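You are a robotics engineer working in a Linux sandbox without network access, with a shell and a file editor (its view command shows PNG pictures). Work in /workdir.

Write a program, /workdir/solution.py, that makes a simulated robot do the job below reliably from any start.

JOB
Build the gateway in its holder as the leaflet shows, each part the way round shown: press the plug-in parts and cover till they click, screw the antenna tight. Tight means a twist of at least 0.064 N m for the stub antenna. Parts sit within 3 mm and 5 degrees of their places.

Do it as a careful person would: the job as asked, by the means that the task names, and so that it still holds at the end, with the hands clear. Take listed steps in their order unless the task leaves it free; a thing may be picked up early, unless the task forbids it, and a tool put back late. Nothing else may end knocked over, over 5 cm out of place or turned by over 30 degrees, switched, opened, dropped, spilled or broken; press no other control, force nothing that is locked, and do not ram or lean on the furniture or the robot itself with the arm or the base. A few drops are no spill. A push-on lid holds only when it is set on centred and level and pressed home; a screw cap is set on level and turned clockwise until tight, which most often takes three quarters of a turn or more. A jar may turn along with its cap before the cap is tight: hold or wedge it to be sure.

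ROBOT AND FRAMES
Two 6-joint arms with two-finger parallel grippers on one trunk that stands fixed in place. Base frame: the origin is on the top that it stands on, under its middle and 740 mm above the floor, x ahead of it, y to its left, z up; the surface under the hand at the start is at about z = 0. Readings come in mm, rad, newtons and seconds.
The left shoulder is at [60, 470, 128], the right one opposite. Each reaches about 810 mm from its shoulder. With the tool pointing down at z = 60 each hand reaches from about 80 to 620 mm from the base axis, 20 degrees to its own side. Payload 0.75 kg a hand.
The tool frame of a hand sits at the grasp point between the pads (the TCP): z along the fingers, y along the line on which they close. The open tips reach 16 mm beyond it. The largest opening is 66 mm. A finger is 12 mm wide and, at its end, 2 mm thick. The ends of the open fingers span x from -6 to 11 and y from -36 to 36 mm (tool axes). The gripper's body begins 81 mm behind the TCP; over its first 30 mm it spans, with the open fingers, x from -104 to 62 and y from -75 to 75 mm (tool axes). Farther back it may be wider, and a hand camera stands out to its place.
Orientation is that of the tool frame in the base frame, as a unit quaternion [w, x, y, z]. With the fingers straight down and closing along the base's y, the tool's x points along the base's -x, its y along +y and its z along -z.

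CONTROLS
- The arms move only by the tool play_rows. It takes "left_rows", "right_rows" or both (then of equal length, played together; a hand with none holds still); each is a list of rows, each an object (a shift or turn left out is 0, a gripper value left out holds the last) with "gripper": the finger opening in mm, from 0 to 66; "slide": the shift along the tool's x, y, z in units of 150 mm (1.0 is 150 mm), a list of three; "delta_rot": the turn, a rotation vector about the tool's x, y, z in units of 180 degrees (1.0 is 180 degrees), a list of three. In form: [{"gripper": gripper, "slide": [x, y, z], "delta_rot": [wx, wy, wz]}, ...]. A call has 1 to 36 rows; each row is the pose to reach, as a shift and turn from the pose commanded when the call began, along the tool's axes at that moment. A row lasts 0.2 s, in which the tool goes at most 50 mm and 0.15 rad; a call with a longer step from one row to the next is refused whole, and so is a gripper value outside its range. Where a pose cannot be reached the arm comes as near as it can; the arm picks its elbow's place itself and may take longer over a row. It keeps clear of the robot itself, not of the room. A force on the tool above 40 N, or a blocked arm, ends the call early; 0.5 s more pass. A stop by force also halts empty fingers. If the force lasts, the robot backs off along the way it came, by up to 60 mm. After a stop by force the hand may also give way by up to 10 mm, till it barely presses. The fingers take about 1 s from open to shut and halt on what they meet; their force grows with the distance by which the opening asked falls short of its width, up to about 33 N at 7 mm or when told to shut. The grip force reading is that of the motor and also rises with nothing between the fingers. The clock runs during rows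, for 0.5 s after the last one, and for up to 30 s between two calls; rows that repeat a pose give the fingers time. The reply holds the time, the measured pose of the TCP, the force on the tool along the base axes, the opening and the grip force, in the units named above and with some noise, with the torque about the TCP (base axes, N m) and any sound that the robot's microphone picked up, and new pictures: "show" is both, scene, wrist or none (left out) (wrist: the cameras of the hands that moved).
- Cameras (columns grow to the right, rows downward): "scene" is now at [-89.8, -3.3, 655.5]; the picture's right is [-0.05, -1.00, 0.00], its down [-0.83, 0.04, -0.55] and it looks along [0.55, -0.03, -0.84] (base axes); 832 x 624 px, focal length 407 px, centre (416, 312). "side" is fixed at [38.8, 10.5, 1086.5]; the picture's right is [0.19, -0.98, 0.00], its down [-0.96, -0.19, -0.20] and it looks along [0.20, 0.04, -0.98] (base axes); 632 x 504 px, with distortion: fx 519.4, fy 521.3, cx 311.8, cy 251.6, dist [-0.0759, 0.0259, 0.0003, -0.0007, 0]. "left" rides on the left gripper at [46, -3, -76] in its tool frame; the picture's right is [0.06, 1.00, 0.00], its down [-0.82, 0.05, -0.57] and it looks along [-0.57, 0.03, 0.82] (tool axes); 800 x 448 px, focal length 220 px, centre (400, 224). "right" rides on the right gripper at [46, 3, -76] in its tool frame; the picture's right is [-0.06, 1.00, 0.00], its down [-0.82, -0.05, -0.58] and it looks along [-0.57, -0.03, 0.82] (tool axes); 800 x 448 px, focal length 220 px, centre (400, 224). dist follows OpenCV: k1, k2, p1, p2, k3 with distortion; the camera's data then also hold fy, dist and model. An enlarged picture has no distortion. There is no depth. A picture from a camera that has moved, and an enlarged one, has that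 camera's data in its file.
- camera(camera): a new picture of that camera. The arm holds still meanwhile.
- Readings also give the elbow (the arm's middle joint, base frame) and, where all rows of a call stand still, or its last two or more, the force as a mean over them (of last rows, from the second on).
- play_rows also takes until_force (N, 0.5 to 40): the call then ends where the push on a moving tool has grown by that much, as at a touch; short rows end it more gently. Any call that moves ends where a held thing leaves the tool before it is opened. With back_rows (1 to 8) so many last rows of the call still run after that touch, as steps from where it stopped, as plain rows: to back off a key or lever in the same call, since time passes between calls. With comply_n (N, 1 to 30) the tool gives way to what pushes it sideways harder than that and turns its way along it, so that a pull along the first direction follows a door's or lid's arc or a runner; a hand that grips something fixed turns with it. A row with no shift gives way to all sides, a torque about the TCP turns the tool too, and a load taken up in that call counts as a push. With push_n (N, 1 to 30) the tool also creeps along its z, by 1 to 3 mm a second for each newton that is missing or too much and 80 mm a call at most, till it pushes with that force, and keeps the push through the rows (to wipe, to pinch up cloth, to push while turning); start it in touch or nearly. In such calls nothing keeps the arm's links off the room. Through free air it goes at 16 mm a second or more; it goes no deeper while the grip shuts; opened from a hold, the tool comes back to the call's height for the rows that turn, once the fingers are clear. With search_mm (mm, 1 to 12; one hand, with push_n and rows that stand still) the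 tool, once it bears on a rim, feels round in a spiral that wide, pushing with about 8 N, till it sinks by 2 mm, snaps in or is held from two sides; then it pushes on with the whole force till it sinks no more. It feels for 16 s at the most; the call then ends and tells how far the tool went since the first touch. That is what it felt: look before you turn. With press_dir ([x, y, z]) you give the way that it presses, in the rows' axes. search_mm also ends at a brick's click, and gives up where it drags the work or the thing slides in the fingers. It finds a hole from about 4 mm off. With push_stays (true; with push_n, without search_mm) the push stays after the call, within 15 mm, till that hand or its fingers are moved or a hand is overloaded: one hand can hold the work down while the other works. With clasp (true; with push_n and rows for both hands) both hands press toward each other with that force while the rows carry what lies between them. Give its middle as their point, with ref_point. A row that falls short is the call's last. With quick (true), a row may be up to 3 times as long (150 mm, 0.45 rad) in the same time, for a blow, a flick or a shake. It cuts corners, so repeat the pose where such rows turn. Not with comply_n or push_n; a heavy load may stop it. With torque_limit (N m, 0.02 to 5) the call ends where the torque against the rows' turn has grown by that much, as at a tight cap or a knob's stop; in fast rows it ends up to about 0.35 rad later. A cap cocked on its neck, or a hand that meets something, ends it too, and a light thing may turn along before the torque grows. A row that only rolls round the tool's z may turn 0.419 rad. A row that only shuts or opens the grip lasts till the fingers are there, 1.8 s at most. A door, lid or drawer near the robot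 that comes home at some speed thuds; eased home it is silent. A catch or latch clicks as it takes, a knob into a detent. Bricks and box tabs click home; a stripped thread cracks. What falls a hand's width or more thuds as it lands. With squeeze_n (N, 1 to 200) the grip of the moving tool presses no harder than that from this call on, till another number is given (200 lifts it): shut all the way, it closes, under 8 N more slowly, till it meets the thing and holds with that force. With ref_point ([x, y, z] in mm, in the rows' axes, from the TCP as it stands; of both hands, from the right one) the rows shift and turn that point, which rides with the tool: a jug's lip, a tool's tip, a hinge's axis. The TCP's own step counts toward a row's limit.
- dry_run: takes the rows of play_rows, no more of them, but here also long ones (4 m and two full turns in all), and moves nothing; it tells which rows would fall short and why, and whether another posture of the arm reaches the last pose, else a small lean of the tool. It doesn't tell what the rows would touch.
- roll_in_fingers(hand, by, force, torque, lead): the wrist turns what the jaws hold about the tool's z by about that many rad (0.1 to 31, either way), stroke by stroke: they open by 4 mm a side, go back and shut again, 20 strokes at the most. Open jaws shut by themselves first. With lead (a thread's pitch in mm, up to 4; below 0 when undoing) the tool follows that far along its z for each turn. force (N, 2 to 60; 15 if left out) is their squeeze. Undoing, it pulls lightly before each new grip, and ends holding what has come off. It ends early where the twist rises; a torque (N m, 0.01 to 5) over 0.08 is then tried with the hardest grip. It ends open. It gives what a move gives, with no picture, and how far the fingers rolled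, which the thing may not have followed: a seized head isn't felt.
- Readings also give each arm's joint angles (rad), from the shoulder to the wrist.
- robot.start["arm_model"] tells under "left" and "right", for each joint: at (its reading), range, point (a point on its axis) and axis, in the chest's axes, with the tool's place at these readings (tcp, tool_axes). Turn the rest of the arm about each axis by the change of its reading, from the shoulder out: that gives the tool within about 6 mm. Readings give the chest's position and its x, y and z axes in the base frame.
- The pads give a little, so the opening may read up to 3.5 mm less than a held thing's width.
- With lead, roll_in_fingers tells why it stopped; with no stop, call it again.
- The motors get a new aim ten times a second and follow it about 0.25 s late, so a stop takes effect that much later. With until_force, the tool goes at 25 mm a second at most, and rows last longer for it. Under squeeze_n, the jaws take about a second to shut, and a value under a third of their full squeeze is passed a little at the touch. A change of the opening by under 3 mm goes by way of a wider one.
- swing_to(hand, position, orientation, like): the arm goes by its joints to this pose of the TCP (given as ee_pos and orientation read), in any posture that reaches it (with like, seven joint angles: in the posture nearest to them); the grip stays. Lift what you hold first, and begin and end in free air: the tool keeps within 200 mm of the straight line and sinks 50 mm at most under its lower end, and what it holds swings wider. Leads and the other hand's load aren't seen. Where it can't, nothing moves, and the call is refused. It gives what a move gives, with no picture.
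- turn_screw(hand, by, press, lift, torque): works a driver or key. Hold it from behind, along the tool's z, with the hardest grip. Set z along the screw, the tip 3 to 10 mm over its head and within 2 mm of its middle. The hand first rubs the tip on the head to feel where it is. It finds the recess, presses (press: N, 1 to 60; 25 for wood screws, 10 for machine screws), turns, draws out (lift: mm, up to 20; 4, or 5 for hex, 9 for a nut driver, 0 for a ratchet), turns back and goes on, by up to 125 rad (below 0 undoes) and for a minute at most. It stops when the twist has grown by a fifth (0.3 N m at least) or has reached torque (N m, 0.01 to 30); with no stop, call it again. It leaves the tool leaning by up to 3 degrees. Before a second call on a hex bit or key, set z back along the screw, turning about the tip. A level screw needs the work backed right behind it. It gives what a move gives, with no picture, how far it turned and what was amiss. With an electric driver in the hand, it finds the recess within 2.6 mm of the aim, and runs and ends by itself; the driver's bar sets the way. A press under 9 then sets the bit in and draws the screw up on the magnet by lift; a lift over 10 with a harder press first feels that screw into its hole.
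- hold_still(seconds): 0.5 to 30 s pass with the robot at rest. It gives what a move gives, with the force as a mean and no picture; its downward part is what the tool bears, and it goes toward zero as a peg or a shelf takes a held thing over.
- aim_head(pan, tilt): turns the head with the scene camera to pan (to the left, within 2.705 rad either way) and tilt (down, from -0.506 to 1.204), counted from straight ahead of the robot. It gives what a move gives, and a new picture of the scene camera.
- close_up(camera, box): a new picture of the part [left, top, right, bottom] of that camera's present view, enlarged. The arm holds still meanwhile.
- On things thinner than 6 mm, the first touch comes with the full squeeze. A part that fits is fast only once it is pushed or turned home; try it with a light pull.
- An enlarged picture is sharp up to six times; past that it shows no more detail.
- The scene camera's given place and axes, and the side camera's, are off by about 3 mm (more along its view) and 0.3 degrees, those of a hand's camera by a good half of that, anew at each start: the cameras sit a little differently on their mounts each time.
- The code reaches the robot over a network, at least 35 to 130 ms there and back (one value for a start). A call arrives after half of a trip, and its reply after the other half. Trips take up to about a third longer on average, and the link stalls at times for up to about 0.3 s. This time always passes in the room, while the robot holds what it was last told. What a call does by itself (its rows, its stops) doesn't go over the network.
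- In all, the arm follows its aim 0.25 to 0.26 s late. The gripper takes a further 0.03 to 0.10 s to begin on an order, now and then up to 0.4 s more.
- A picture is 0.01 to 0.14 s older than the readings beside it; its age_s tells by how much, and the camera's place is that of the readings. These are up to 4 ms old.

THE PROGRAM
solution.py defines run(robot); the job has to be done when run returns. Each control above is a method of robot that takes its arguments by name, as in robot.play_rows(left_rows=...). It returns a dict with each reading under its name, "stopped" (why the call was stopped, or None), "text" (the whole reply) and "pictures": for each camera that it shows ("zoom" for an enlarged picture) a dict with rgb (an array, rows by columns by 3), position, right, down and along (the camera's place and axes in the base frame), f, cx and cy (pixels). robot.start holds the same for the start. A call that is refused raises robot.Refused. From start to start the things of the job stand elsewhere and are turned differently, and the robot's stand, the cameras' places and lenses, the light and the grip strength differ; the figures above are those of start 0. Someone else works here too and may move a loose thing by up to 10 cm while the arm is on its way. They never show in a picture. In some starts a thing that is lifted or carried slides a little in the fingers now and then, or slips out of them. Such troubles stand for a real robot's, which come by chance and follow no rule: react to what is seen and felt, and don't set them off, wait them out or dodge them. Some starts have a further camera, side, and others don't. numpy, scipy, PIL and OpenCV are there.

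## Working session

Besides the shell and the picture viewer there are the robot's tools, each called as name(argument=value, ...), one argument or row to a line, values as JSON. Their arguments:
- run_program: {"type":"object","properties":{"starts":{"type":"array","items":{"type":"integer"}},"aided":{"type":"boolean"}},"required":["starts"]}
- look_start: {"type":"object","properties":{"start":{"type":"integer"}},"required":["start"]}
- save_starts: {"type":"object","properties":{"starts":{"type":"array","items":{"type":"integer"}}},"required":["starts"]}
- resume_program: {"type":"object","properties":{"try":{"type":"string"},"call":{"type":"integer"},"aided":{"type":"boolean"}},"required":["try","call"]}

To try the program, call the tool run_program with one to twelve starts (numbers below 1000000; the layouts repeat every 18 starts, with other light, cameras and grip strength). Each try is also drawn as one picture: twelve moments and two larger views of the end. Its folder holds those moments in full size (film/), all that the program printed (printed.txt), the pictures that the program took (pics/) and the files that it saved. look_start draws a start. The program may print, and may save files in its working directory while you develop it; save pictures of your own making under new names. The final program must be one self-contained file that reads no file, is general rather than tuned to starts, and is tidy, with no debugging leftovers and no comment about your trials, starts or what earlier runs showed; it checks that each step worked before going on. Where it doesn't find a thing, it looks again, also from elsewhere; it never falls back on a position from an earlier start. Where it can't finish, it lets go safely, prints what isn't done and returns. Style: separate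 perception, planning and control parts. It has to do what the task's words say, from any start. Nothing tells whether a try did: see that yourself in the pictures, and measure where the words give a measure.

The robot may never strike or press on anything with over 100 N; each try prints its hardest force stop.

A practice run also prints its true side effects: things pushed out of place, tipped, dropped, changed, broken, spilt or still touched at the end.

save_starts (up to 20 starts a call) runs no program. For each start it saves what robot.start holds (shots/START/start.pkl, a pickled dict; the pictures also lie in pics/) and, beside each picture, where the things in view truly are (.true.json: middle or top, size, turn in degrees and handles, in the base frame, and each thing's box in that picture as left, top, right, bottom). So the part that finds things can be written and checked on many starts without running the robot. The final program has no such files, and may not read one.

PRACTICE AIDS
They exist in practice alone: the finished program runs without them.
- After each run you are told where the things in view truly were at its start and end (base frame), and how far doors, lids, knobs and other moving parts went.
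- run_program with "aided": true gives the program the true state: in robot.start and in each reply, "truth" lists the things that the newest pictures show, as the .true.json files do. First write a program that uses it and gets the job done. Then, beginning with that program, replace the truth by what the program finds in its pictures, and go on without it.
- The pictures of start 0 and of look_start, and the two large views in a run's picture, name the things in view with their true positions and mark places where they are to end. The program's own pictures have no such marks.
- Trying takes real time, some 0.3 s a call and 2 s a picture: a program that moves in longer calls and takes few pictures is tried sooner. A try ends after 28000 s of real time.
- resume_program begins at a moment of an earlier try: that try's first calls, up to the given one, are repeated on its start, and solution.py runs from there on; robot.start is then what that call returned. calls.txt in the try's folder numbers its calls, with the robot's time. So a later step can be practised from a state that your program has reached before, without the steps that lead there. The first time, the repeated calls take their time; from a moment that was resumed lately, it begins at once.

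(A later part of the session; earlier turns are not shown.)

```bash
cd /workdir; cat dev/s.sh; cat runs/055_start2027/printed.txt | cut -c1-240 | grep -a -n -i "" | sed -n '1,400p' | awk '/backup cell/{f=1} f' | head -220
```

```text
#!/bin/sh
# short log
for d in "$@"; do echo "== $d"; grep -aE "Setback|CHECK .* False|REJECT|NOT ALLOWED|LOST|Traceback|Error|gateway is|Not fitted|STAGE|MISSING| bear |centre|text: [^h]|thud|crack" /workdir/runs/$d/printed.txt | grep -av "in reach\|would fall" | cut -c1-${W:-150}; grep -a twist /workdir/runs/$d/printed.txt | awk '{printf "%s ", $3} END {print ""}'; done
119:333.6 plan backup cell [428 13 -1] left w14 open30 tilt10 seat cost 4.3 0.3s
120:344.9  lying o050 [1.9 -0.4 0.5] turn 1 lean 1.1 low -1.1
121:344.9 plan backup cell [430 13 -1] left w14 open30 tilt10 seat cost 4.7 0.2s
122:350.1  settle x2 [1.8 -0.9 2.7][-0.6 -0.1 0.2]
123:350.1  again o051 0.87 [-0.6 -0.0 0.6][-0.6 0.7 0.2] 
124:355.1  settle x3 [0.6 -0.4 0.8][-0.5 -0.2 0.1]
125:358.7  gripped off by [0.8 0.0 0.6] gap 13.2
126:364.9  held o052 0.88 [-1.0 -0.1 0.0][1.1 0.2 -0.3] gap 13.2 TRUE-est [-2.3 -1.7 1.1] yaw -90.0 tilt 1 foot 58.0
127:364.9  fixed o053 0.65 n183 [0.8 -0.5 0.6][-0.2 0.6 0.2] doubt [0.50 0.47]
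128:369.2  settle x2 [0.6 0.0 -0.4][-0.3 -0.2 -0.0]
129:369.2  held o054 0.78 [-0.1 -0.0 0.1][0.5 -0.1 0.0] gap 13.2 TRUE-est [-0.7 -1.2 0.7] yaw -90.0 tilt 2 foot 33.0
130:369.2  fixed o055 0.71 n227 [-0.1 -0.9 0.7][-0.3 0.1 -0.1] doubt [0.27 0.29]
131:372.6  settle x2 [0.0 0.6 0.9][-0.2 0.1 0.2]
132:377.8  descend [1.1 0.6 0.1][0.3 -0.1 0.3] aim -2.0 F [0.4 -0.4 4.9] -
133:380.0  centre x2 [0.1 0.5 3.8][-0.0 -0.1 0.3] F [0.2 4.1 -0.2] -
134:381.0  bear 6 r0.0 [-0.0 0.4 3.2][-0.0 -0.1 0.3] F [-0.1 0.8 8.9] -
135:381.9  bear 10 r0.0 [-0.0 0.5 1.7][0.1 0.0 0.3] F [0.2 1.1 13.4] -
136:382.9  bear 14 r0.0 [-0.1 0.5 0.3][0.1 0.0 0.3] F [-0.4 1.3 18.6] -
137:383.9  bear 18 r0.0 [-0.0 0.5 0.1][-0.0 -0.1 0.3] F [-1.2 3.4 25.0] -
138:384.9  bear 22 r0.0 [-0.0 0.5 -0.0][-0.0 -0.1 0.3] F [-0.6 1.2 29.7] -
139:389.3  bear 8 r1.2 [0.1 0.5 0.0][-0.1 0.2 0.3] F [1.1 -1.9 15.3] -
140:390.3  bear 6 r0.0 [0.1 0.5 0.0][-0.1 0.2 0.3] F [1.0 -0.3 14.3] -
141:391.3  bear 10 r0.0 [0.1 0.5 0.0][-0.1 0.2 0.3] F [1.0 -1.4 16.2] -
142:392.3  bear 14 r0.0 [0.3 0.5 -0.0][-0.1 0.0 0.2] F [-0.1 -0.1 20.9] -
143:393.3  bear 18 r0.0 [0.3 0.5 -0.0][-0.1 0.0 0.2] F [-0.1 3.4 24.2] -
144:394.2  bear 22 r0.0 [0.3 0.5 0.0][-0.3 -0.0 0.3] F [-2.9 4.1 28.2] -
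145:Setback with the backup cell: it does not click
146:405.8 SURVEY backup  [306 144 34] | cover [369 410 19] | signal  [427 -49 15] | power t [231 -116 15] | stub an [350 -228 32]
147:405.8 STATE 676
148:405.8 plan backup cell [306 143 27] left w14 open22 tilt0 seat cost 1.9 0.4s
149:414.8  fixed o056 0.74 n495 [-0.8 1.7 -1.2][0.7 -0.8 0.4] doubt [0.22 0.24]
150:419.0  fixed o057 0.60 n183 [1.0 -0.0 0.6][-0.3 0.6 -0.2] doubt [0.43 0.48]
151:419.0  lying o058 [3.8 0.9 -5.5] turn 1 lean 5.8 low 20.2
152:419.0 plan backup cell [310 143 21] left w14 open20 tilt0 seat cost 3.5 0.4s
153:423.5  settle x1 [-0.0 0.5 0.8][-0.2 0.0 -0.1]
154:423.5  again o059 0.82 [-0.1 0.5 0.6][0.1 0.6 0.1] TRUE-est [-0.9 -1.2 0.8] yaw -90.0 tilt 5 foot 21.0
155:427.8  gripped off by [0.6 0.0 0.2] gap 13.2
156:427.8  descend [-0.0 0.3 -2.4][-5.4 -0.3 0.2] aim -2.6 F [0.8 -0.8 0.0] -
157:428.7  centre x1 [-0.1 -0.2 2.5][-0.1 -0.2 0.3] F [-3.5 4.8 3.3] -
158:429.7  bear 6 r0.0 [-0.2 -0.2 2.5][0.0 -0.1 0.1] F [-1.0 0.1 9.5] -
159:430.7  bear 10 r0.0 [-0.1 -0.3 2.4][-0.2 -0.1 0.1] F [-0.3 -2.4 16.3] -
160:431.7  bear 14 r0.0 [0.2 -0.0 0.2][0.1 -0.0 0.1] F [1.3 -3.0 16.1] -
161:432.7  bear 18 r0.0 [0.2 0.0 0.0][0.0 0.1 0.1] F [0.2 0.7 22.4] -
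162:433.7  bear 22 r0.0 [-0.1 -0.1 -1.0][-0.1 -0.0 0.1] F [2.0 -0.5 25.2] -
163:438.1  bear 8 r1.2 [-0.1 -0.1 -1.2][0.2 0.1 0.1] F [1.3 -1.6 13.4] -
164:439.1  bear 6 r0.0 [-0.1 -0.1 -1.2][0.2 0.1 0.1] F [-0.9 2.1 11.2] -
165:440.1  bear 10 r0.0 [-0.0 -0.2 -1.2][0.0 0.1 0.1] F [-0.8 0.2 15.5] -
166:441.1  bear 14 r0.0 [0.0 -0.2 -1.2][-0.1 -0.0 0.1] F [-0.7 -0.5 19.4] -
167:442.1  bear 18 r0.0 [0.0 -0.2 -1.2][-0.1 -0.0 0.1] F [1.3 -0.6 22.5] -
168:443.0  bear 22 r0.0 [0.0 -0.2 -1.8][-0.1 -0.0 0.1] F [1.7 -1.0 24.6] -
169:Setback with the backup cell: it does not click
170:454.4 SURVEY backup  [305 145 35] lean8 | cover [369 410 19] | signal  [427 -49 15] | power t [231 -116 16] | stub an [350 -228 31]
171:454.4 STATE 710
172:454.4 plan backup cell [305 143 28] left w14 open20 tilt10 seat cost 2.6 0.3s
173:462.7  fixed o060 0.76 n510 [-0.3 1.5 -1.1][-0.4 -0.7 0.2] doubt [0.21 0.23]
174:466.8  fixed o061 0.65 n295 [0.6 -1.1 -0.0][0.2 0.9 -0.0] doubt [0.27 0.34]
175:466.8  lying o062 [4.8 0.5 -5.5] turn 1 lean 9.0 low 20.1
176:466.8 plan backup cell [310 143 22] left w14 open20 tilt10 seat cost 4.6 0.3s
177:471.3  settle x1 [-0.8 -0.0 -0.3][0.2 -0.0 -0.2]
178:471.3  again o063 0.89 [0.5 0.3 -0.1][-0.1 -4.1 0.7] TRUE-est [-0.8 -0.3 -0.0] yaw -90.0 tilt 8 foot 20.0
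179:473.3  settle x1 [-0.3 -0.2 0.4][0.2 0.0 0.1]
180:476.9  gripped off by [-0.5 0.0 0.6] gap 13.0
181:476.9  descend [-0.7 1.5 -3.2][-9.1 -5.0 0.6] aim -3.1 F [1.6 -3.4 -0.4] -
182:478.0  centre x1 [-0.1 -0.6 1.9][-0.2 -0.1 0.3] F [-2.5 2.7 3.0] -
183:479.0  bear 6 r0.0 [-0.0 -0.5 1.9][-0.3 0.1 -0.0] F [1.5 -2.1 10.3] -
184:480.0  bear 10 r0.0 [-0.1 -0.5 1.6][-0.3 0.1 -0.0] F [-0.2 1.1 13.2] -
185:480.9  bear 14 r0.0 [-0.1 -0.4 1.5][-0.3 0.2 0.1] F [2.5 -2.1 18.3] -
186:481.9  bear 18 r0.0 [-0.1 -0.7 1.3][-0.3 0.1 -0.0] F [2.2 -2.9 22.4] -
187:482.9  centre x1 [-0.1 -0.6 1.4][-0.3 0.1 -0.0] F [5.3 -7.1 0.1] -
188:483.9  bear 22 r0.0 [-0.3 -0.4 1.4][-0.2 0.2 -0.0] F [2.6 -2.9 23.2] -
189:488.3  bear 8 r1.2 [-0.3 -0.3 1.1][-0.1 0.1 -0.0] F [2.4 -2.8 12.4] -
190:489.3  bear 6 r0.0 [-0.3 -0.5 1.1][-0.1 0.3 -0.1] F [0.4 0.9 11.7] -
191:490.3  bear 10 r0.0 [-0.2 -0.5 1.0][-0.3 0.1 -0.0] F [1.9 -0.9 15.9] -
192:491.3  bear 14 r0.0 [-0.2 -0.5 1.0][-0.3 0.1 -0.0] F [2.7 -1.5 18.6] -
193:492.3  bear 18 r0.0 [-0.2 -0.5 1.0][-0.3 0.1 -0.0] F [1.4 -1.4 21.6] -
194:493.3  bear 22 r0.0 [-0.4 -0.1 -0.2][-0.2 0.2 -0.0] F [0.9 -0.5 22.0] -
195:Setback with the backup cell: it does not click
196:504.1 SURVEY backup  [306 146 33] lean8 | cover [369 410 19] | signal  [427 -49 15] | power t [231 -116 15] | stub an [350 -228 32]
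197:504.1 STATE 746
198:504.1 plan backup cell [306 144 25] left w14 open20 tilt10 seat cost 3.3 0.3s
199:512.4  fixed o064 0.75 n504 [-1.3 0.3 -0.2][-0.6 -1.2 -0.2] doubt [0.21 0.23]
200:516.1  fixed o065 0.51 n164 [0.6 -1.6 0.8][0.3 0.6 -0.1] doubt [0.45 0.43]
201:516.1  lying o066 [3.4 0.0 -4.8] turn 2 lean 6.9 low 19.2
202:516.1 plan backup cell [310 144 21] left w14 open20 tilt10 seat cost 4.4 0.3s
203:520.7  settle x1 [-0.2 0.7 1.1][-0.1 0.0 0.2]
204:520.7  again o067 0.83 [0.8 -0.1 -0.0][-0.2 -1.6 0.1] TRUE-est [-1.3 0.5 1.2] yaw -90.0 tilt 8 foot 20.0
205:522.6  settle x1 [0.6 -0.0 0.8][-0.1 0.0 -0.1]
206:526.5  gripped off by [-1.2 0.0 -0.9] gap 13.2
207:526.5  descend [0.1 1.1 -3.6][-7.0 -1.7 0.6] aim -3.1 F [0.3 0.7 -0.3] -
208:527.4  centre x1 [0.2 -0.5 1.1][-0.4 0.0 0.1] F [-2.1 4.1 3.4] -
209:527.4   text: heard: snap
210:528.4  bear 6 r0.0 [0.3 -0.4 0.0][-0.2 0.2 -0.1] F [0.8 -1.0 10.3] click
211:532.6  fixed o068 0.61 n197 [-0.1 0.3 -1.1][-0.5 -0.0 0.4] doubt [0.31 0.35]
212:532.6  again o069 0.89 [-0.2 0.1 -0.1][0.2 -0.7 -0.4] TRUE-est [-0.7 -0.2 0.9] yaw -90.0 tilt 4 foot 20.0
213:532.6 CHECK backup cell True TRUE-est [-1.0 -0.2 0.8] yaw -90.0 tilt 4 foot 20.0
214:532.6 STATE 764
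215:532.6 plan cover [369 410 0] left w45 open61 tilt0 seat cost 0.0 0.1s
216:536.3  fixed o070 0.76 n453 [0.1 0.5 0.9][-0.0 -0.5 -0.3] doubt [0.21 0.22]
217:536.3  fixed o071 0.75 n623 [-0.1 0.2 -0.1][0.1 -0.0 -0.0] doubt [0.13 0.13]
218:541.0  lying o072 [-0.2 -6.8 -2.3] turn 1 lean 1.0 low -3.9
219:541.0 plan cover [368 403 -2] left w45 open61 tilt0 seat cost 0.1 0.1s
220:543.6  settle x1 [0.3 -0.4 -0.0][-0.2 0.0 -0.0]
221:543.6  again o073 0.93 [0.6 1.0 1.0][0.1 0.0 0.0] 
222:545.2  settle x1 [-0.2 -0.0 -0.2][0.0 -0.1 -0.1]
223:549.2  gripped off by [-0.0 0.0 -0.3] gap 44.0
224:556.3  held o074 0.82 [-0.1 0.0 0.4][-0.1 -0.1 0.0] gap 44.0 TRUE-est [-1.1 1.3 1.3] yaw -90.0 tilt 1 foot 50.0
225:558.2  settle x1 [0.6 -0.2 -2.5][0.0 0.2 0.1]
226:558.2  held o075 0.91 [0.2 -0.0 -0.1][0.0 0.0 0.0] gap 44.0 TRUE-est [-0.5 2.0 0.0] yaw -90.0 tilt 1 foot 26.0
227:559.8  settle x1 [-0.0 0.1 -1.0][0.1 -0.1 -0.2]
228:566.6  descend [0.2 -0.6 0.0][0.0 0.0 0.0] aim -2.0 F [0.9 -2.6 2.5] -
229:566.6   text: heard: snap
230:567.6  bear 6 r0.0 [0.5 -0.9 -0.3][-0.1 -0.1 0.0] F [1.1 -0.2 8.5] click
231:572.1  fixed o076 0.92 n113 [0.9 -2.5 -1.1][0.1 0.6 0.0] doubt [0.60 0.57]
232:572.1  again o077 0.76 [-0.6 1.9 -1.0][-0.1 0.6 -0.0] TRUE-est [0.5 -1.9 1.2] yaw -90.0 tilt 0 foot 16.0
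233:572.1 CHECK cover True TRUE-est [0.0 0.0 0.1] yaw -90.0 tilt 0 foot 16.0
234:572.1 STATE 792
235:572.1 plan signal terminal [427 -49 2] left w20 open36 tilt30 seat cost 5.8 0.5s
236:577.6  lying o078 [1.3 -0.4 -1.3] turn 1 lean 0.9 low 0.8
237:577.6 plan signal terminal [429 -49 1] left w20 open36 tilt30 seat cost 6.0 0.4s
238:580.9  settle x1 [0.6 0.8 -0.7][0.3 -0.1 -0.0]
239:580.9  again o079 0.88 [0.4 -0.1 0.7][-0.3 0.4 -0.1] 
240:585.5  settle x3 [0.2 0.6 -0.2][0.0 0.1 0.1]
241:589.2  gripped off by [0.6 0.0 0.3] gap 19.2
242:600.5  held o080 0.86 [0.3 -0.2 0.2][0.6 0.2 0.0] gap 19.0 TRUE-est [-2.2 -2.6 -1.6] yaw 91.0 tilt 1 foot 56.0
243:600.5  fixed o081 0.81 n312 [1.4 2.2 -0.2][0.1 0.5 0.1] doubt [0.20 0.20]
244:606.2  settle x1 [-0.6 -0.5 0.9][-0.2 -0.0 0.1]
245:606.2  held o082 0.83 [-0.0 -0.0 -0.1][0.1 -0.1 0.0] gap 19.0 TRUE-est [-0.4 -0.5 -1.4] yaw 90.0 tilt 0 foot 31.0
246:606.2  fixed o083 0.82 n385 [-0.1 -0.1 0.2][-0.1 -0.1 -0.1] doubt [0.12 0.12]
247:615.6  settle x6 [0.5 0.3 -0.4][0.1 0.2 0.2]
248:619.7   text: heard: snap
249:621.1  descend [0.7 -0.2 1.3][-0.1 -0.0 -0.0] aim -1.4 F [-1.4 0.8 6.9] click
250:625.1  fixed o084 0.81 n390 [1.2 -0.2 -0.2][0.1 0.0 -0.0] doubt [0.15 0.15]
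251:625.1  again o085 0.82 [0.1 0.5 0.9][0.0 0.8 0.1] TRUE-est [0.7 -1.5 -0.3] yaw 90.0 tilt 0 foot 20.0
252:625.1 CHECK signal terminal True TRUE-est [1.0 -1.0 0.5] yaw 90.0 tilt 0 foot 20.0
253:625.1 STATE 826
254:625.1 plan power terminal [231 -116 3] right w15 open31 tilt20 seat cost 1.7 0.6s
255:637.9  lying o086 [0.0 2.6 3.1] turn 180 lean 6.5 low 5.2
256:637.9 plan power terminal [232 -112 6] right w15 open31 tilt20 seat cost 2.3 0.5s
257:641.4  settle x1 [-0.2 1.2 0.5][0.1 -0.1 -0.1]
258:641.4  again o087 0.96 [-1.3 -2.9 0.3][-6.3 2.7 -0.1] 
259:646.2  settle x3 [-0.5 -0.1 0.2][0.1 0.0 0.1]
260:650.0  gripped off by [0.6 0.0 -0.4] gap 14.0
261:656.5  held o088 0.81 [0.2 -0.0 0.3][0.2 -0.4 -0.1] gap 14.0 TRUE-est [-0.6 -0.7 -0.2] yaw 90.0 tilt 1 foot 53.0
262:656.5  fixed o089 0.85 n288 [0.9 1.4 -1.2][-0.2 0.6 0.1] doubt [0.19 0.21]
263:661.9  settle x1 [-0.0 -0.6 -1.6][-0.0 0.1 0.0]
264:661.9  held o090 0.82 [-0.0 0.1 -0.1][-0.2 -0.1 -0.1] gap 14.0 TRUE-est [1.1 -0.4 -1.8] yaw 90.0 tilt 0 foot 29.0
265:661.9  fixed o091 0.86 n281 [-0.7 0.2 0.3][0.0 -0.0 -0.1] doubt [0.12 0.18]
266:664.3  settle x1 [-0.0 -0.0 0.3][-0.2 -0.0 0.2]
267:668.2   text: heard: snap
268:669.6  descend [0.3 -0.5 1.6][0.1 0.1 -0.2] aim -0.7 F [0.0 8.7 9.4] click
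269:673.6  fixed o092 0.77 n306 [0.5 0.4 -0.2][-0.3 -0.1 -0.3] doubt [0.18 0.22]
270:673.6  again o093 0.92 [0.3 -0.6 1.2][1.0 -0.6 0.0] TRUE-est [-0.1 0.8 -0.6] yaw 90.0 tilt 0 foot 20.0
271:673.6 CHECK power terminal True TRUE-est [0.0 -0.0 0.5] yaw 90.0 tilt 0 foot 20.0
272:673.6 STATE 863
273:673.6 plan stub antenna [350 -228 3] right w12 open28 tilt40 seat cost 16.1 1.3s
274:680.4  lying o094 [-1.2 -0.3 0.1] turn 2 lean 0.8 low 2.7
275:680.4 plan stub antenna [348 -228 3] right w12 open28 tilt40 seat cost 16.2 1.3s
276:684.2  settle x1 [-0.0 0.2 -0.1][0.2 -0.3 0.1]
277:684.2  again o095 0.93 [-0.1 0.1 1.8][-0.3 -0.3 -0.3] 
278:688.5  gripped off by [1.1 0.0 0.5] gap 10.8
279:693.3  held o096 0.91 [-0.3 -0.4 0.7][0.5 0.1 0.1] gap 10.8 TRUE-est [1.6 1.6 0.8] yaw -3.0 tilt 0 foot 76.0
280:693.3  fixed o097 0.79 n98 [-2.3 -2.1 -2.3][0.5 0.0 0.1] doubt [1.20 0.71]
281:698.7  settle x1 [1.1 -0.8 -0.0][-0.0 0.1 -0.4]
282:698.7  held o098 0.91 [-0.1 0.1 0.1][0.1 -0.1 -0.2] gap 11.0 TRUE-est [-1.2 -0.1 -1.8] yaw -3.0 tilt 0 foot 52.0
283:698.7  fixed o099 0.86 n148 [0.9 0.3 1.0][0.2 0.1 0.1] doubt [0.55 0.32]
284:701.1  settle x1 [-0.1 0.4 -0.3][-0.2 -0.1 0.0]
285:707.9  descend [1.0 -0.2 0.5][-0.1 -0.1 -0.1] aim -2.0 F [1.1 0.0 0.7] -
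286:712.0 STATE 887
287:712.0 plan stub antenna [314 40 43] left w12 open28 tilt0 seat cost 0.0 0.3s
288:721.5  fixed o100 0.62 n116 [-3.4 -0.4 -0.7][-0.1 -0.1 0.2] doubt [1.07 1.01]
289:721.5  lying o101 [-0.2 -1.3 -1.6] turn 3 lean 1.3 low 41.3
290:721.5 plan stub antenna [314 39 41] left w12 open28 tilt0 seat cost 0.2 0.3s
291:725.6  settle x1 [1.0 0.7 -1.1][0.2 0.1 0.2]
292:725.6  fixed o102 0.64 n141 [-0.2 0.2 0.3][0.1 0.1 0.1] doubt [0.77 0.77]
293:725.6  again o103 0.91 [0.0 0.1 2.3][-0.6 -0.2 2.5] TRUE-est [-0.8 0.1 -0.7] yaw -3.0 tilt 0 foot 43.0
294:730.6  settle x2 [-0.5 -0.6 -0.7][0.3 0.1 -0.1]
295:740.3  twist 0.064 F [-0.6 1.5 -1.2] squeeze 0.0 gap 24.0
296:754.2  twist 0.078 F [-0.7 1.3 0.0] squeeze 33.2 gap 11.0
297:773.7  twist 0.080 F [-1.0 2.5 -0.4] squeeze 33.4 gap 11.0
298:793.3  twist 0.077 F [2.1 -4.9 1.2] squeeze 32.8 gap 11.0
299:813.1  twist 0.088 F [2.6 -4.7 2.2] squeeze 32.6 gap 11.0
300:833.2  twist 0.215 F [-0.9 1.1 -0.3] squeeze 32.3 gap 11.0
301:838.1  fixed o104 0.65 n85 [0.7 0.5 1.1][-0.4 0.4 -0.3] doubt [0.63 0.56]
302:838.1  again o105 0.78 [-0.2 0.2 -1.9][1.1 -0.5 0.4] TRUE-est [0.4 0.3 2.5] yaw 176.0 tilt 0 foot 41.0
303:838.1 CHECK stub antenna True TRUE-est [0.0 -0.0 0.5] yaw 176.0 tilt 0 foot 41.0
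304:The gateway is built.
```

run_program(
  starts=[2028,2029,2030,2031,2032,2033,2034,2035,2036,2037,2038,2039],
)

```text
start 2028: the program ran to its end; ended at 613 s after 496 calls; force stops 0; side effects: none; picture: runs/056_start2028/film.png
truly, at the start (base frame, mm): main board middle [74.0, 167.0, 16.0], turned 135.0 degrees; radio module middle [214.0, -111.0, 13.0], turned 107.0 degrees; input module middle [43.0, -287.0, 7.0], turned 56.0 degrees; relay middle [313.0, -384.0, 8.0], turned -90.0 degrees; relay middle [420.0, 22.0, 8.0], turned -100.0 degrees; backup cell middle [434.0, 140.0, 7.0], turned -40.0 degrees; gateway cover middle [359.0, 322.0, 19.0], turned 98.0 degrees; signal terminal middle [330.0, -199.0, 19.0], turned 171.0 degrees; power terminal middle [458.0, -97.0, 13.0], turned -118.0 degrees; stub antenna middle [365.0, -295.0, 35.0], turned -90.0 degrees; gateway housing middle [279.0, 50.0, 16.0], turned -90.0 degrees; kitting mat middle [290.0, -220.0, 8.0], turned -90.0 degrees; gateway leaflet middle [606.0, 161.0, 133.0], turned -81.0 degrees
truly, at the end (base frame, mm): main board middle [280.0, 50.0, 33.0], turned -91.0 degrees; radio module middle [277.0, 97.0, 27.0], turned -90.0 degrees; input module middle [276.0, 3.0, 27.0], turned -91.0 degrees; relay middle [309.0, 58.0, 28.0], turned 90.0 degrees; relay middle [309.0, 22.0, 28.0], turned -90.0 degrees; backup cell middle [310.0, 95.0, 27.0], turned -91.0 degrees; gateway cover middle [280.0, 50.0, 35.0], turned -90.0 degrees; signal terminal middle [249.0, 91.0, 33.0], turned -91.0 degrees; power terminal middle [249.0, 21.0, 33.0], turned -90.0 degrees; stub antenna middle [311.0, -11.0, 70.0], turned -171.0 degrees; kitting mat middle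 [290.0, -220.0, 8.0], turned -90.0 degrees
Setback with the relay: it is not where it was
The gateway is built.

start 2029: the program ran to its end; ended at 667 s after 563 calls; force stops 0; side effects: none; picture: runs/056_start2029/film.png
truly, at the start (base frame, mm): main board middle [237.0, 281.0, 16.0], turned 123.0 degrees; radio module middle [215.0, -274.0, 13.0], turned 51.0 degrees; input module middle [225.0, -501.0, 7.0], turned -124.0 degrees; relay middle [163.0, -211.0, 7.0], turned 106.0 degrees; relay middle [445.0, 45.0, 8.0], turned 154.0 degrees; backup cell middle [230.0, -368.0, 13.0], turned -96.0 degrees; gateway cover middle [408.0, 154.0, 19.0], turned -85.0 degrees; signal terminal middle [309.0, -316.0, 19.0], turned -14.0 degrees; power terminal middle [453.0, -124.0, 13.0], turned 174.0 degrees; stub antenna middle [335.0, -379.0, 35.0], turned -97.0 degrees; gateway housing middle [329.0, -50.0, 16.0], turned -90.0 degrees; kitting mat middle [271.0, -295.0, 8.0], turned -97.0 degrees; gateway leaflet middle [671.0, 19.0, 133.0], turned -84.0 degrees
truly, at the end (base frame, mm): main board middle [331.0, -49.0, 33.0], turned -90.0 degrees; radio module middle [327.0, -2.0, 27.0], turned -90.0 degrees; input module middle [327.0, -96.0, 27.0], turned -90.0 degrees; relay middle [360.0, -41.0, 28.0], turned 90.0 degrees; relay middle [360.0, -77.0, 28.0], turned 90.0 degrees; backup cell middle [360.0, -5.0, 27.0], turned -90.0 degrees; gateway cover middle [330.0, -50.0, 35.0], turned -90.0 degrees; signal terminal middle [300.0, -9.0, 33.0], turned -90.0 degrees; power terminal middle [300.0, -79.0, 33.0], turned 90.0 degrees; stub antenna middle [363.0, -110.0, 70.0], turned -4.0 degrees; kitting mat middle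 [271.0, -295.0, 8.0], turned -98.0 degrees
The gateway is built.

start 2030: the program ran to its end; ended at 864 s after 650 calls; force stops 0; side effects: none; picture: runs/056_start2030/film.png
truly, at the start (base frame, mm): main board middle [298.0, 173.0, 16.0], turned -179.0 degrees; radio module middle [471.0, -78.0, 7.0], turned -29.0 degrees; input module middle [163.0, -252.0, 10.0], turned 129.0 degrees; relay middle [454.0, -475.0, 8.0], turned -170.0 degrees; relay middle [621.0, -320.0, 8.0], turned -51.0 degrees; backup cell middle [503.0, 77.0, 7.0], turned 100.0 degrees; gateway cover middle [384.0, 330.0, 19.0], turned 8.0 degrees; signal terminal middle [319.0, -382.0, 19.0], turned -117.0 degrees; power terminal middle [154.0, -79.0, 13.0], turned 42.0 degrees; stub antenna middle [353.0, -408.0, 35.0], turned -94.0 degrees; gateway housing middle [329.0, -50.0, 16.0], turned -90.0 degrees; kitting mat middle [284.0, -327.0, 8.0], turned -94.0 degrees; gateway leaflet middle [665.0, 14.0, 133.0], turned -87.0 degrees
truly, at the end (base frame, mm): main board middle [331.0, -49.0, 33.0], turned -90.0 degrees; radio module middle [327.0, -2.0, 27.0], turned -90.0 degrees; input module middle [327.0, -96.0, 27.0], turned -90.0 degrees; relay middle [360.0, -41.0, 28.0], turned -90.0 degrees; relay middle [359.0, -78.0, 29.0], turned -90.0 degrees; backup cell middle [360.0, -5.0, 28.0], turned -90.0 degrees; gateway cover middle [330.0, -50.0, 35.0], turned -90.0 degrees; signal terminal middle [300.0, -9.0, 33.0], turned -90.0 degrees; power terminal middle [300.0, -79.0, 33.0], turned -91.0 degrees; stub antenna middle [362.0, -110.0, 70.0], turned -176.0 degrees; kitting mat middle [283.0, -328.0, 8.0], turned -94.0 degrees
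Setback with the relay: it is not where it was
Setback with the backup cell: it does not click
Setback with the backup cell: it does not click
Setback with the backup cell: it does not click
The gateway is built.

start 2031: the program ran to its end; ended at 767 s after 950 calls; force stops 0; side effects: none; picture: runs/056_start2031/film.png
truly, at the start (base frame, mm): main board middle [67.0, 207.0, 16.0], turned 175.0 degrees; radio module middle [253.0, -423.0, 11.0], turned -45.0 degrees; input module middle [364.0, 6.0, 7.0], turned 80.0 degrees; relay middle [98.0, -85.0, 8.0], turned 35.0 degrees; relay middle [32.0, -258.0, 8.0], turned 130.0 degrees; backup cell middle [73.0, -15.0, 7.0], turned 104.0 degrees; gateway cover middle [274.0, 307.0, 19.0], turned -180.0 degrees; signal terminal middle [323.0, -133.0, 13.0], turned 114.0 degrees; power terminal middle [169.0, -175.0, 6.0], turned 175.0 degrees; stub antenna middle [306.0, -368.0, 35.0], turned -83.0 degrees; gateway housing middle [229.0, 0.0, 16.0], turned -90.0 degrees; gateway leaflet middle [533.0, -97.0, 133.0], turned -100.0 degrees; kitting mat middle [223.0, -302.0, 8.0], turned -83.0 degrees
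truly, at the end (base frame, mm): main board middle [230.0, 0.0, 33.0], turned -91.0 degrees; radio module middle [227.0, 47.0, 27.0], turned -91.0 degrees; input module middle [226.0, -47.0, 27.0], turned -91.0 degrees; relay middle [259.0, 8.0, 28.0], turned 90.0 degrees; relay middle [259.0, -28.0, 28.0], turned 89.0 degrees; backup cell middle [259.0, 44.0, 28.0], turned -91.0 degrees; gateway cover middle [230.0, 0.0, 35.0], turned -90.0 degrees; signal terminal middle [199.0, 40.0, 33.0], turned -91.0 degrees; power terminal middle [199.0, -30.0, 33.0], turned -91.0 degrees; stub antenna middle [261.0, -61.0, 70.0], turned 40.0 degrees; kitting mat middle [223.0, -302.0, 8.0], turned -83.0 degrees
Setback with the cover: the left arm was stopped: stopped in row 7 (left hand): the held thing left the tool; the commanded pose is now the measured one
The gateway is built.

start 2032: the program ran to its end; ended at 692 s after 664 calls; force stops 0; side effects: none; picture: runs/056_start2032/film.png
truly, at the start (base frame, mm): main board middle [56.0, 297.0, 16.0], turned -130.0 degrees; radio module middle [167.0, -192.0, 13.0], turned 177.0 degrees; input module middle [336.0, -400.0, 10.0], turned 52.0 degrees; relay middle [391.0, 103.0, 8.0], turned 86.0 degrees; relay middle [16.0, -119.0, 8.0], turned -40.0 degrees; backup cell middle [443.0, -270.0, 7.0], turned -166.0 degrees; gateway cover middle [227.0, 279.0, 19.0], turned 108.0 degrees; signal terminal middle [376.0, 57.0, 13.0], turned 108.0 degrees; power terminal middle [411.0, -211.0, 13.0], turned 106.0 degrees; stub antenna middle [318.0, -343.0, 35.0], turned -93.0 degrees; gateway housing middle [229.0, 50.0, 16.0], turned -90.0 degrees; kitting mat middle [248.0, -263.0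, 8.0], turned -93.0 degrees; gateway leaflet middle [553.0, 2.0, 133.0], turned -89.0 degrees
truly, at the end (base frame, mm): main board middle [230.0, 51.0, 33.0], turned -90.0 degrees; radio module middle [227.0, 98.0, 27.0], turned -90.0 degrees; input module middle [227.0, 4.0, 27.0], turned -90.0 degrees; relay middle [259.0, 58.0, 28.0], turned -90.0 degrees; relay middle [259.0, 22.0, 28.0], turned 89.0 degrees; backup cell middle [260.0, 95.0, 27.0], turned -90.0 degrees; gateway cover middle [230.0, 50.0, 35.0], turned -90.0 degrees; signal terminal middle [200.0, 91.0, 33.0], turned 89.0 degrees; power terminal middle [199.0, 21.0, 33.0], turned 89.0 degrees; stub antenna middle [262.0, -11.0, 70.0], turned 176.0 degrees; kitting mat middle [248.0, -264.0, 8.0], turned -93.0 degrees
The gateway is built.

start 2033: the program ran to its end; ended at 710 s after 625 calls; force stops 0; side effects: none; picture: runs/056_start2033/film.png
truly, at the start (base frame, mm): main board middle [119.0, 158.0, 16.0], turned -81.0 degrees; radio module middle [344.0, -394.0, 13.0], turned 161.0 degrees; input module middle [494.0, -318.0, 7.0], turned 28.0 degrees; relay middle [67.0, -242.0, 8.0], turned -135.0 degrees; relay middle [109.0, -84.0, 8.0], turned 24.0 degrees; backup cell middle [415.0, -470.0, 7.0], turned 154.0 degrees; gateway cover middle [383.0, 267.0, 19.0], turned -75.0 degrees; signal terminal middle [409.0, -290.0, 19.0], turned 179.0 degrees; power terminal middle [458.0, -307.0, 6.0], turned 105.0 degrees; stub antenna middle [394.0, -390.0, 35.0], turned -98.0 degrees; kitting mat middle [330.0, -305.0, 8.0], turned -98.0 degrees; gateway housing middle [329.0, -50.0, 16.0], turned -90.0 degrees; gateway leaflet middle [612.0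, 25.0, 133.0], turned -100.0 degrees
truly, at the end (base frame, mm): main board middle [330.0, -50.0, 33.0], turned -90.0 degrees; radio module middle [327.0, -3.0, 27.0], turned -90.0 degrees; input module middle [326.0, -97.0, 27.0], turned -90.0 degrees; relay middle [359.0, -42.0, 28.0], turned 90.0 degrees; relay middle [359.0, -78.0, 28.0], turned -90.0 degrees; backup cell middle [360.0, -5.0, 27.0], turned -90.0 degrees; gateway cover middle [330.0, -50.0, 35.0], turned -90.0 degrees; signal terminal middle [300.0, -10.0, 33.0], turned -91.0 degrees; power terminal middle [299.0, -80.0, 33.0], turned 89.0 degrees; stub antenna middle [362.0, -111.0, 70.0], turned 120.0 degrees; kitting mat middle [330.0, -305.0, 8.0], turned -98.0 degrees
Setback with the backup cell: it does not click
The gateway is built.

start 2034: the program ran to its end; ended at 761 s after 553 calls; force stops 0; side effects: none; picture: runs/056_start2034/film.png
truly, at the start (base frame, mm): main board middle [116.0, 268.0, 16.0], turned -177.0 degrees; radio module middle [247.0, -271.0, 13.0], turned 177.0 degrees; input module middle [424.0, -56.0, 7.0], turned -85.0 degrees; relay middle [458.0, -233.0, 8.0], turned 176.0 degrees; relay middle [411.0, 48.0, 8.0], turned 66.0 degrees; backup cell middle [413.0, 101.0, 7.0], turned 47.0 degrees; gateway cover middle [366.0, 261.0, 19.0], turned 9.0 degrees; signal terminal middle [449.0, -4.0, 13.0], turned -156.0 degrees; power terminal middle [150.0, -278.0, 13.0], turned 110.0 degrees; stub antenna middle [371.0, -360.0, 35.0], turned -92.0 degrees; gateway housing middle [279.0, 0.0, 16.0], turned -90.0 degrees; kitting mat middle [299.0, -282.0, 8.0], turned -92.0 degrees; gateway leaflet middle [613.0, 55.0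, 133.0], turned -96.0 degrees
truly, at the end (base frame, mm): main board middle [281.0, 1.0, 33.0], turned -90.0 degrees; radio module middle [277.0, 48.0, 27.0], turned -90.0 degrees; input module middle [277.0, -46.0, 27.0], turned -90.0 degrees; relay middle [310.0, -27.0, 28.0], turned -90.0 degrees; relay middle [310.0, 9.0, 28.0], turned 90.0 degrees; backup cell middle [310.0, 46.0, 27.0], turned -90.0 degrees; gateway cover middle [280.0, 0.0, 35.0], turned -90.0 degrees; signal terminal middle [250.0, 41.0, 33.0], turned -90.0 degrees; power terminal middle [250.0, -29.0, 33.0], turned -90.0 degrees; stub antenna middle [313.0, -60.0, 70.0], turned 25.0 degrees; kitting mat middle [299.0, -282.0, 8.0], turned -93.0 degrees
Setback with the backup cell: it does not click
The gateway is built.

start 2035: the program ran to its end; ended at 788 s after 820 calls; force stops 0; side effects: none; picture: runs/056_start2035/film.png
truly, at the start (base frame, mm): main board middle [253.0, 252.0, 16.0], turned -46.0 degrees; radio module middle [488.0, -164.0, 7.0], turned -19.0 degrees; input module middle [238.0, -202.0, 13.0], turned -117.0 degrees; relay middle [162.0, 34.0, 8.0], turned 155.0 degrees; relay middle [244.0, -317.0, 14.0], turned 58.0 degrees; backup cell middle [502.0, -55.0, 7.0], turned -173.0 degrees; gateway cover middle [486.0, 351.0, 19.0], turned -8.0 degrees; signal terminal middle [464.0, -54.0, 13.0], turned 103.0 degrees; power terminal middle [80.0, -210.0, 13.0], turned 112.0 degrees; stub antenna middle [410.0, -299.0, 35.0], turned -91.0 degrees; gateway housing middle [329.0, 50.0, 16.0], turned -90.0 degrees; kitting mat middle [337.0, -223.0, 8.0], turned -91.0 degrees; gateway leaflet middle [659.0, 42.0, 133.0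], turned -98.0 degrees
truly, at the end (base frame, mm): main board middle [330.0, 50.0, 33.0], turned -91.0 degrees; radio module middle [327.0, 97.0, 27.0], turned -90.0 degrees; input module middle [326.0, 3.0, 27.0], turned -91.0 degrees; relay middle [359.0, 22.0, 28.0], turned -90.0 degrees; relay middle [359.0, 58.0, 28.0], turned -90.0 degrees; backup cell middle [360.0, 95.0, 27.0], turned -91.0 degrees; gateway cover middle [330.0, 50.0, 35.0], turned -90.0 degrees; signal terminal middle [299.0, 91.0, 33.0], turned 89.0 degrees; power terminal middle [299.0, 21.0, 33.0], turned -90.0 degrees; stub antenna middle [362.0, -11.0, 70.0], turned 174.0 degrees; kitting mat middle [337.0, -223.0, 8.0], turned -91.0 degrees
Setback with the relay: it is not where it was
Setback with the backup cell: it does not sit in the fingers as planned
The gateway is built.

start 2036: the program ran to its end; ended at 601 s after 417 calls; force stops 0; side effects: none; picture: runs/056_start2036/film.png
truly, at the start (base frame, mm): main board middle [230.0, 179.0, 16.0], turned -73.0 degrees; radio module middle [423.0, -220.0, 13.0], turned -112.0 degrees; input module middle [266.0, -355.0, 13.0], turned -44.0 degrees; relay middle [338.0, -528.0, 8.0], turned -120.0 degrees; relay middle [125.0, -217.0, 8.0], turned 97.0 degrees; backup cell middle [250.0, -223.0, 13.0], turned -21.0 degrees; gateway cover middle [431.0, 197.0, 19.0], turned -95.0 degrees; signal terminal middle [410.0, -57.0, 13.0], turned -22.0 degrees; power terminal middle [330.0, -474.0, 13.0], turned -93.0 degrees; stub antenna middle [428.0, -370.0, 35.0], turned -79.0 degrees; gateway housing middle [279.0, -50.0, 16.0], turned -90.0 degrees; kitting mat middle [341.0, -310.0,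 8.0], turned -79.0 degrees; gateway leaflet middle [625.0, -46.0, 133.0], turned -87.0 degrees
truly, at the end (base frame, mm): main board middle [280.0, -50.0, 33.0], turned -91.0 degrees; radio module middle [277.0, -3.0, 27.0], turned -90.0 degrees; input module middle [276.0, -97.0, 27.0], turned -91.0 degrees; relay middle [309.0, -42.0, 28.0], turned -91.0 degrees; relay middle [309.0, -78.0, 28.0], turned 90.0 degrees; backup cell middle [309.0, -6.0, 27.0], turned -91.0 degrees; gateway cover middle [280.0, -50.0, 35.0], turned -90.0 degrees; signal terminal middle [249.0, -9.0, 33.0], turned -91.0 degrees; power terminal middle [249.0, -79.0, 33.0], turned 89.0 degrees; stub antenna middle [311.0, -111.0, 70.0], turned 9.0 degrees; kitting mat middle [341.0, -310.0, 8.0], turned -79.0 degrees
The gateway is built.

start 2037: the program ran to its end; ended at 962 s after 799 calls; force stops 0; side effects: none; picture: runs/056_start2037/film.png
truly, at the start (base frame, mm): main board middle [168.0, 165.0, 16.0], turned 122.0 degrees; radio module middle [453.0, -238.0, 11.0], turned -73.0 degrees; input module middle [186.0, -44.0, 7.0], turned -178.0 degrees; relay middle [237.0, -19.0, 8.0], turned -68.0 degrees; relay middle [188.0, -356.0, 8.0], turned -131.0 degrees; backup cell middle [500.0, -172.0, 7.0], turned -113.0 degrees; gateway cover middle [319.0, 321.0, 19.0], turned -2.0 degrees; signal terminal middle [533.0, -65.0, 13.0], turned -64.0 degrees; power terminal middle [298.0, -114.0, 19.0], turned 151.0 degrees; stub antenna middle [415.0, -295.0, 35.0], turned -90.0 degrees; kitting mat middle [340.0, -220.0, 8.0], turned -90.0 degrees; gateway housing middle [329.0, 50.0, 16.0], turned -90.0 degrees; gateway leaflet middle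 [665.0, 38.0, 133.0], turned -89.0 degrees
truly, at the end (base frame, mm): main board middle [330.0, 50.0, 33.0], turned -91.0 degrees; radio module middle [327.0, 97.0, 27.0], turned -90.0 degrees; input module middle [326.0, 3.0, 27.0], turned -91.0 degrees; relay middle [359.0, 21.0, 28.0], turned -90.0 degrees; relay middle [359.0, 57.0, 28.0], turned 90.0 degrees; backup cell middle [359.0, 94.0, 27.0], turned -91.0 degrees; gateway cover middle [330.0, 50.0, 35.0], turned -90.0 degrees; signal terminal middle [299.0, 90.0, 33.0], turned -91.0 degrees; power terminal middle [299.0, 20.0, 33.0], turned -90.0 degrees; stub antenna middle [361.0, -12.0, 70.0], turned 125.0 degrees; kitting mat middle [340.0, -220.0, 8.0], turned -90.0 degrees
Setback with the backup cell: it does not click
Setback with the backup cell: it does not click
Setback with the backup cell: the fingers do not hold it as planned
Setback with the backup cell: it does not click
Setback with the backup cell: it does not click
The gateway is built.

start 2038: the program ran to its end; ended at 882 s after 1026 calls; force stops 0; side effects: none; picture: runs/056_start2038/film.png
truly, at the start (base frame, mm): main board middle [61.0, 110.0, 16.0], turned -172.0 degrees; radio module middle [346.0, -386.0, 7.0], turned -26.0 degrees; input module middle [63.0, -316.0, 11.0], turned -167.0 degrees; relay middle [69.0, -107.0, 14.0], turned 54.0 degrees; relay middle [360.0, 116.0, 8.0], turned -94.0 degrees; backup cell middle [363.0, 9.0, 7.0], turned -84.0 degrees; gateway cover middle [301.0, 302.0, 19.0], turned -132.0 degrees; signal terminal middle [73.0, 18.0, 13.0], turned 87.0 degrees; power terminal middle [149.0, -322.0, 8.0], turned 95.0 degrees; stub antenna middle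 [242.0, -260.0, 35.0], turned -86.0 degrees; gateway housing middle [229.0, 50.0, 16.0], turned -90.0 degrees; gateway leaflet middle [550.0, 60.0, 133.0], turned -79.0 degrees; kitting mat middle [162.0, -190.0, 8.0], turned -86.0 degrees
truly, at the end (base frame, mm): main board middle [230.0, 50.0, 33.0], turned -90.0 degrees; radio module middle [227.0, 97.0, 27.0], turned -90.0 degrees; input module middle [226.0, 3.0, 27.0], turned -91.0 degrees; relay middle [259.0, 58.0, 28.0], turned 90.0 degrees; backup cell middle [260.0, 95.0, 27.0], turned -90.0 degrees; gateway cover middle [230.0, 50.0, 35.0], turned -90.0 degrees; signal terminal middle [200.0, 91.0, 33.0], turned -91.0 degrees; power terminal middle [199.0, 21.0, 33.0], turned 89.0 degrees; stub antenna middle [262.0, -11.0, 70.0], turned 57.0 degrees; kitting mat middle [162.0, -190.0, 8.0], turned -86.0 degrees
Setback with the stub antenna: the right arm was stopped: stopped in row 30 (right hand): the held thing left the tool; the commanded pose is now the measured one
The gateway is built.

start 2039: the program ran to its end; ended at 676 s after 785 calls; force stops 0; side effects: none; picture: runs/056_start2039/film.png
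truly, at the start (base frame, mm): main board middle [27.0, 151.0, 16.0], turned 74.0 degrees; radio module middle [170.0, -311.0, 13.0], turned 71.0 degrees; input module middle [270.0, -106.0, 11.0], turned -13.0 degrees; relay middle [285.0, -407.0, 8.0], turned 62.0 degrees; relay middle [385.0, 97.0, 8.0], turned -94.0 degrees; backup cell middle [355.0, 15.0, 7.0], turned -54.0 degrees; gateway cover middle [324.0, 260.0, 19.0], turned 131.0 degrees; signal terminal middle [40.0, -144.0, 13.0], turned 129.0 degrees; power terminal middle [317.0, -233.0, 21.0], turned 124.0 degrees; stub antenna middle [316.0, -306.0, 35.0], turned -92.0 degrees; gateway housing middle [229.0, 50.0, 16.0], turned -90.0 degrees; gateway leaflet middle [527.0, -65.0, 133.0], turned -90.0 degrees; kitting mat middle [243.0, -228.0, 8.0], turned -92.0 degrees
truly, at the end (base frame, mm): main board middle [230.0, 50.0, 33.0], turned -91.0 degrees; radio module middle [227.0, 97.0, 27.0], turned -91.0 degrees; input module middle [226.0, 3.0, 27.0], turned -91.0 degrees; relay middle [259.0, 22.0, 28.0], turned 90.0 degrees; relay middle [259.0, 58.0, 28.0], turned 90.0 degrees; backup cell middle [260.0, 95.0, 28.0], turned -91.0 degrees; gateway cover middle [230.0, 50.0, 35.0], turned -90.0 degrees; signal terminal middle [199.0, 91.0, 33.0], turned -91.0 degrees; power terminal middle [199.0, 21.0, 33.0], turned -91.0 degrees; stub antenna middle [261.0, -11.0, 70.0], turned -155.0 degrees; kitting mat middle [243.0, -229.0, 8.0], turned -92.0 degrees
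Setback with the main board: it is no longer under the hand
The gateway is built.
```

```bash
cd /workdir; cp solution.py dev/solution_v2.py; rm -rf dev/src_v2; cp -r src dev/src_v2; ls runs/056_start2038 runs/056_start2038/film; cat runs/056_start2038/printed.txt; ls runs/056_start2038/pics | tail -8
```

```text
runs/056_start2038:
calls.txt
film
film.png
pics
printed.txt
solution.py

runs/056_start2038/film:
00_0s.png
01_33s.png
02_72s.png
03_107s.png
04_161s.png
05_228s.png
06_283s.png
07_397s.png
08_544s.png
09_669s.png
10_772s.png
11_882s.png
Setback with the stub antenna: the right arm was stopped: stopped in row 30 (right hand): the held thing left the tool; the commanded pose is now the measured one
The gateway is built.
953_zoom.json
953_zoom.png
988_zoom.json
988_zoom.png
989_zoom.json
989_zoom.png
999_zoom.json
999_zoom.png
```

View /workdir/runs/056_start2038/film.png

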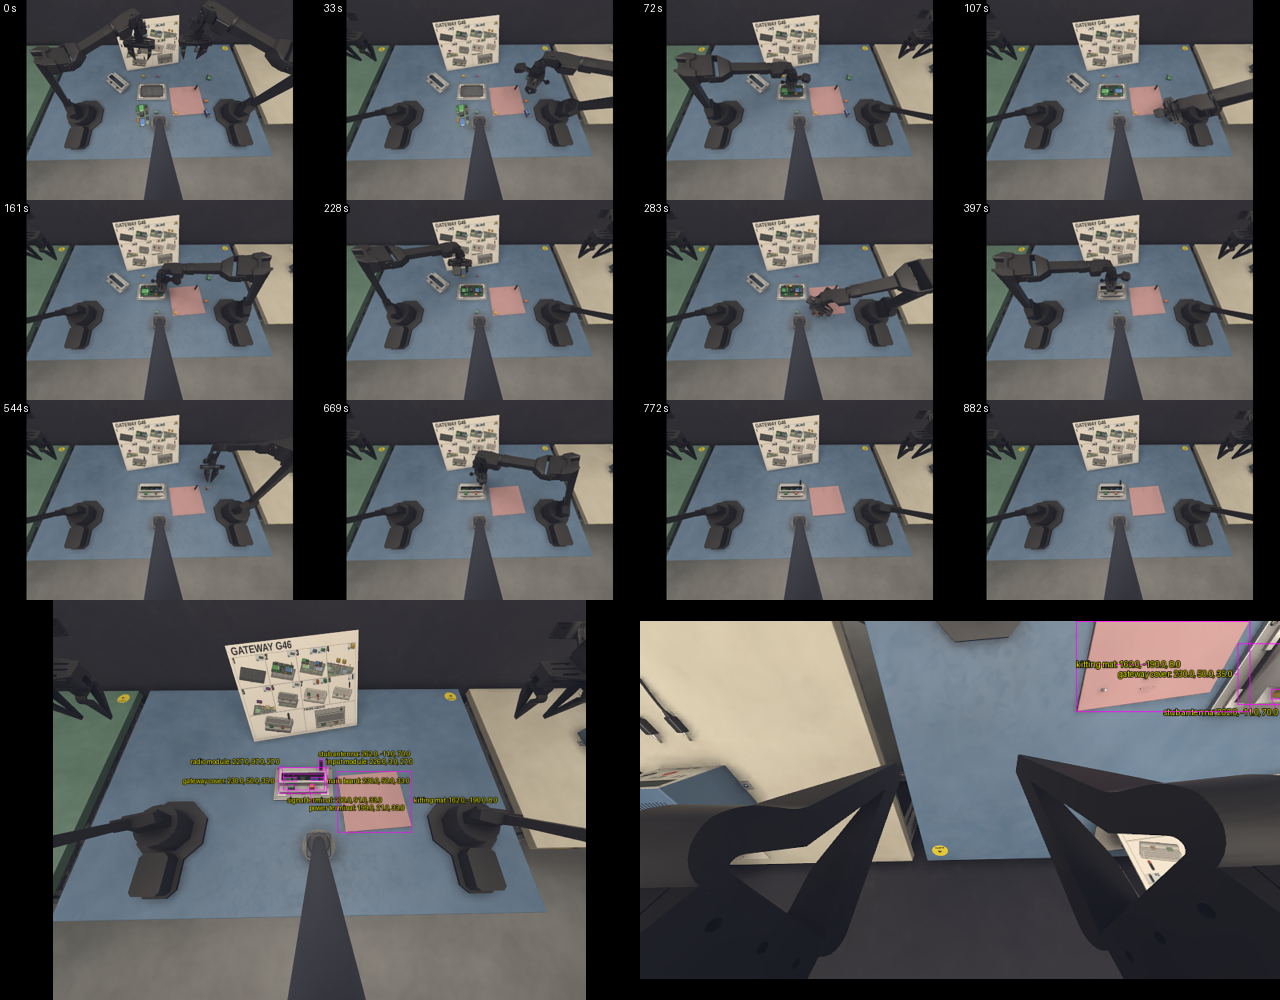

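```bash
cd /workdir; grep -a -n -i -E "snap|click" runs/056_start2038/calls.txt | head -20; head -5 runs/056_start2038/calls.txt | cut -c1-200; ls runs/056_start2038/pics/*.png | sed 's/.*\///' | sort -n | tr '\n' ' '
```

```text
1 0.2 s close_up
2 0.4 s close_up
3 1.3 s swing_to
4 5.3 s play_rows
5 6.1 s swing_to
000_left.png 000_right.png 000_scene.png 000_side.png 001_zoom.png 002_zoom.png 008_scene.png 009_zoom.png 010_zoom.png 011_zoom.png 012_zoom.png 013_zoom.png 014_zoom.png 016_zoom.png 017_zoom.png 018_zoom.png 019_zoom.png 020_zoom.png 021_zoom.png 023_zoom.png 024_zoom.png 025_zoom.png 028_zoom.png 030_right.png 031_zoom.png 056_zoom.png 059_left.png 060_zoom.png 063_zoom.png 088_zoom.png 099_zoom.png 101_zoom.png 115_zoom.png 116_zoom.png 129_zoom.png 139_zoom.png 151_zoom.png 165_zoom.png 168_zoom.png 175_zoom.png 176_right.png 178_zoom.png 179_right.png 190_right.png 191_zoom.png 194_zoom.png 197_zoom.png 204_zoom.png 205_right.png 209_zoom.png 210_right.png 223_right.png 224_zoom.png 228_zoom.png 230_zoom.png 237_zoom.png 238_left.png 240_zoom.png 241_left.png 251_left.png 252_zoom.png 301_zoom.png 349_zoom.png 359_zoom.png 360_right.png 363_zoom.png 364_right.png 374_right.png 375_zoom.png 379_zoom.png 381_zoom.png 391_zoom.png 392_left.png 394_zoom.png 395_left.png 409_left.png 410_zoom.png 412_left.png 413_zoom.png 415_zoom.png 417_zoom.png 425_zoom.png 427_zoom.png 441_zoom.png 442_zoom.png 485_zoom.png 530_zoom.png 537_zoom.png 538_left.png 542_zoom.png 543_zoom.png 552_zoom.png 553_zoom.png 589_zoom.png 621_zoom.png 632_zoom.png 663_zoom.png 686_zoom.png 693_zoom.png 733_zoom.png 763_zoom.png 771_zoom.png 772_right.png 775_zoom.png 776_right.png 790_zoom.png 791_zoom.png 816_zoom.png 842_zoom.png 849_zoom.png 850_right.png 853_zoom.png 854_right.png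 868_zoom.png 869_zoom.png 951_scene.png 952_zoom.png 953_zoom.png 988_zoom.png 989_zoom.png 999_zoom.png 1000_zoom.png 1027_zoom.png 1028_zoom.png 1038_zoom.png 1039_zoom.png 1049_zoom.png 1050_zoom.png 1076_zoom.png 1077_zoom.png 
```

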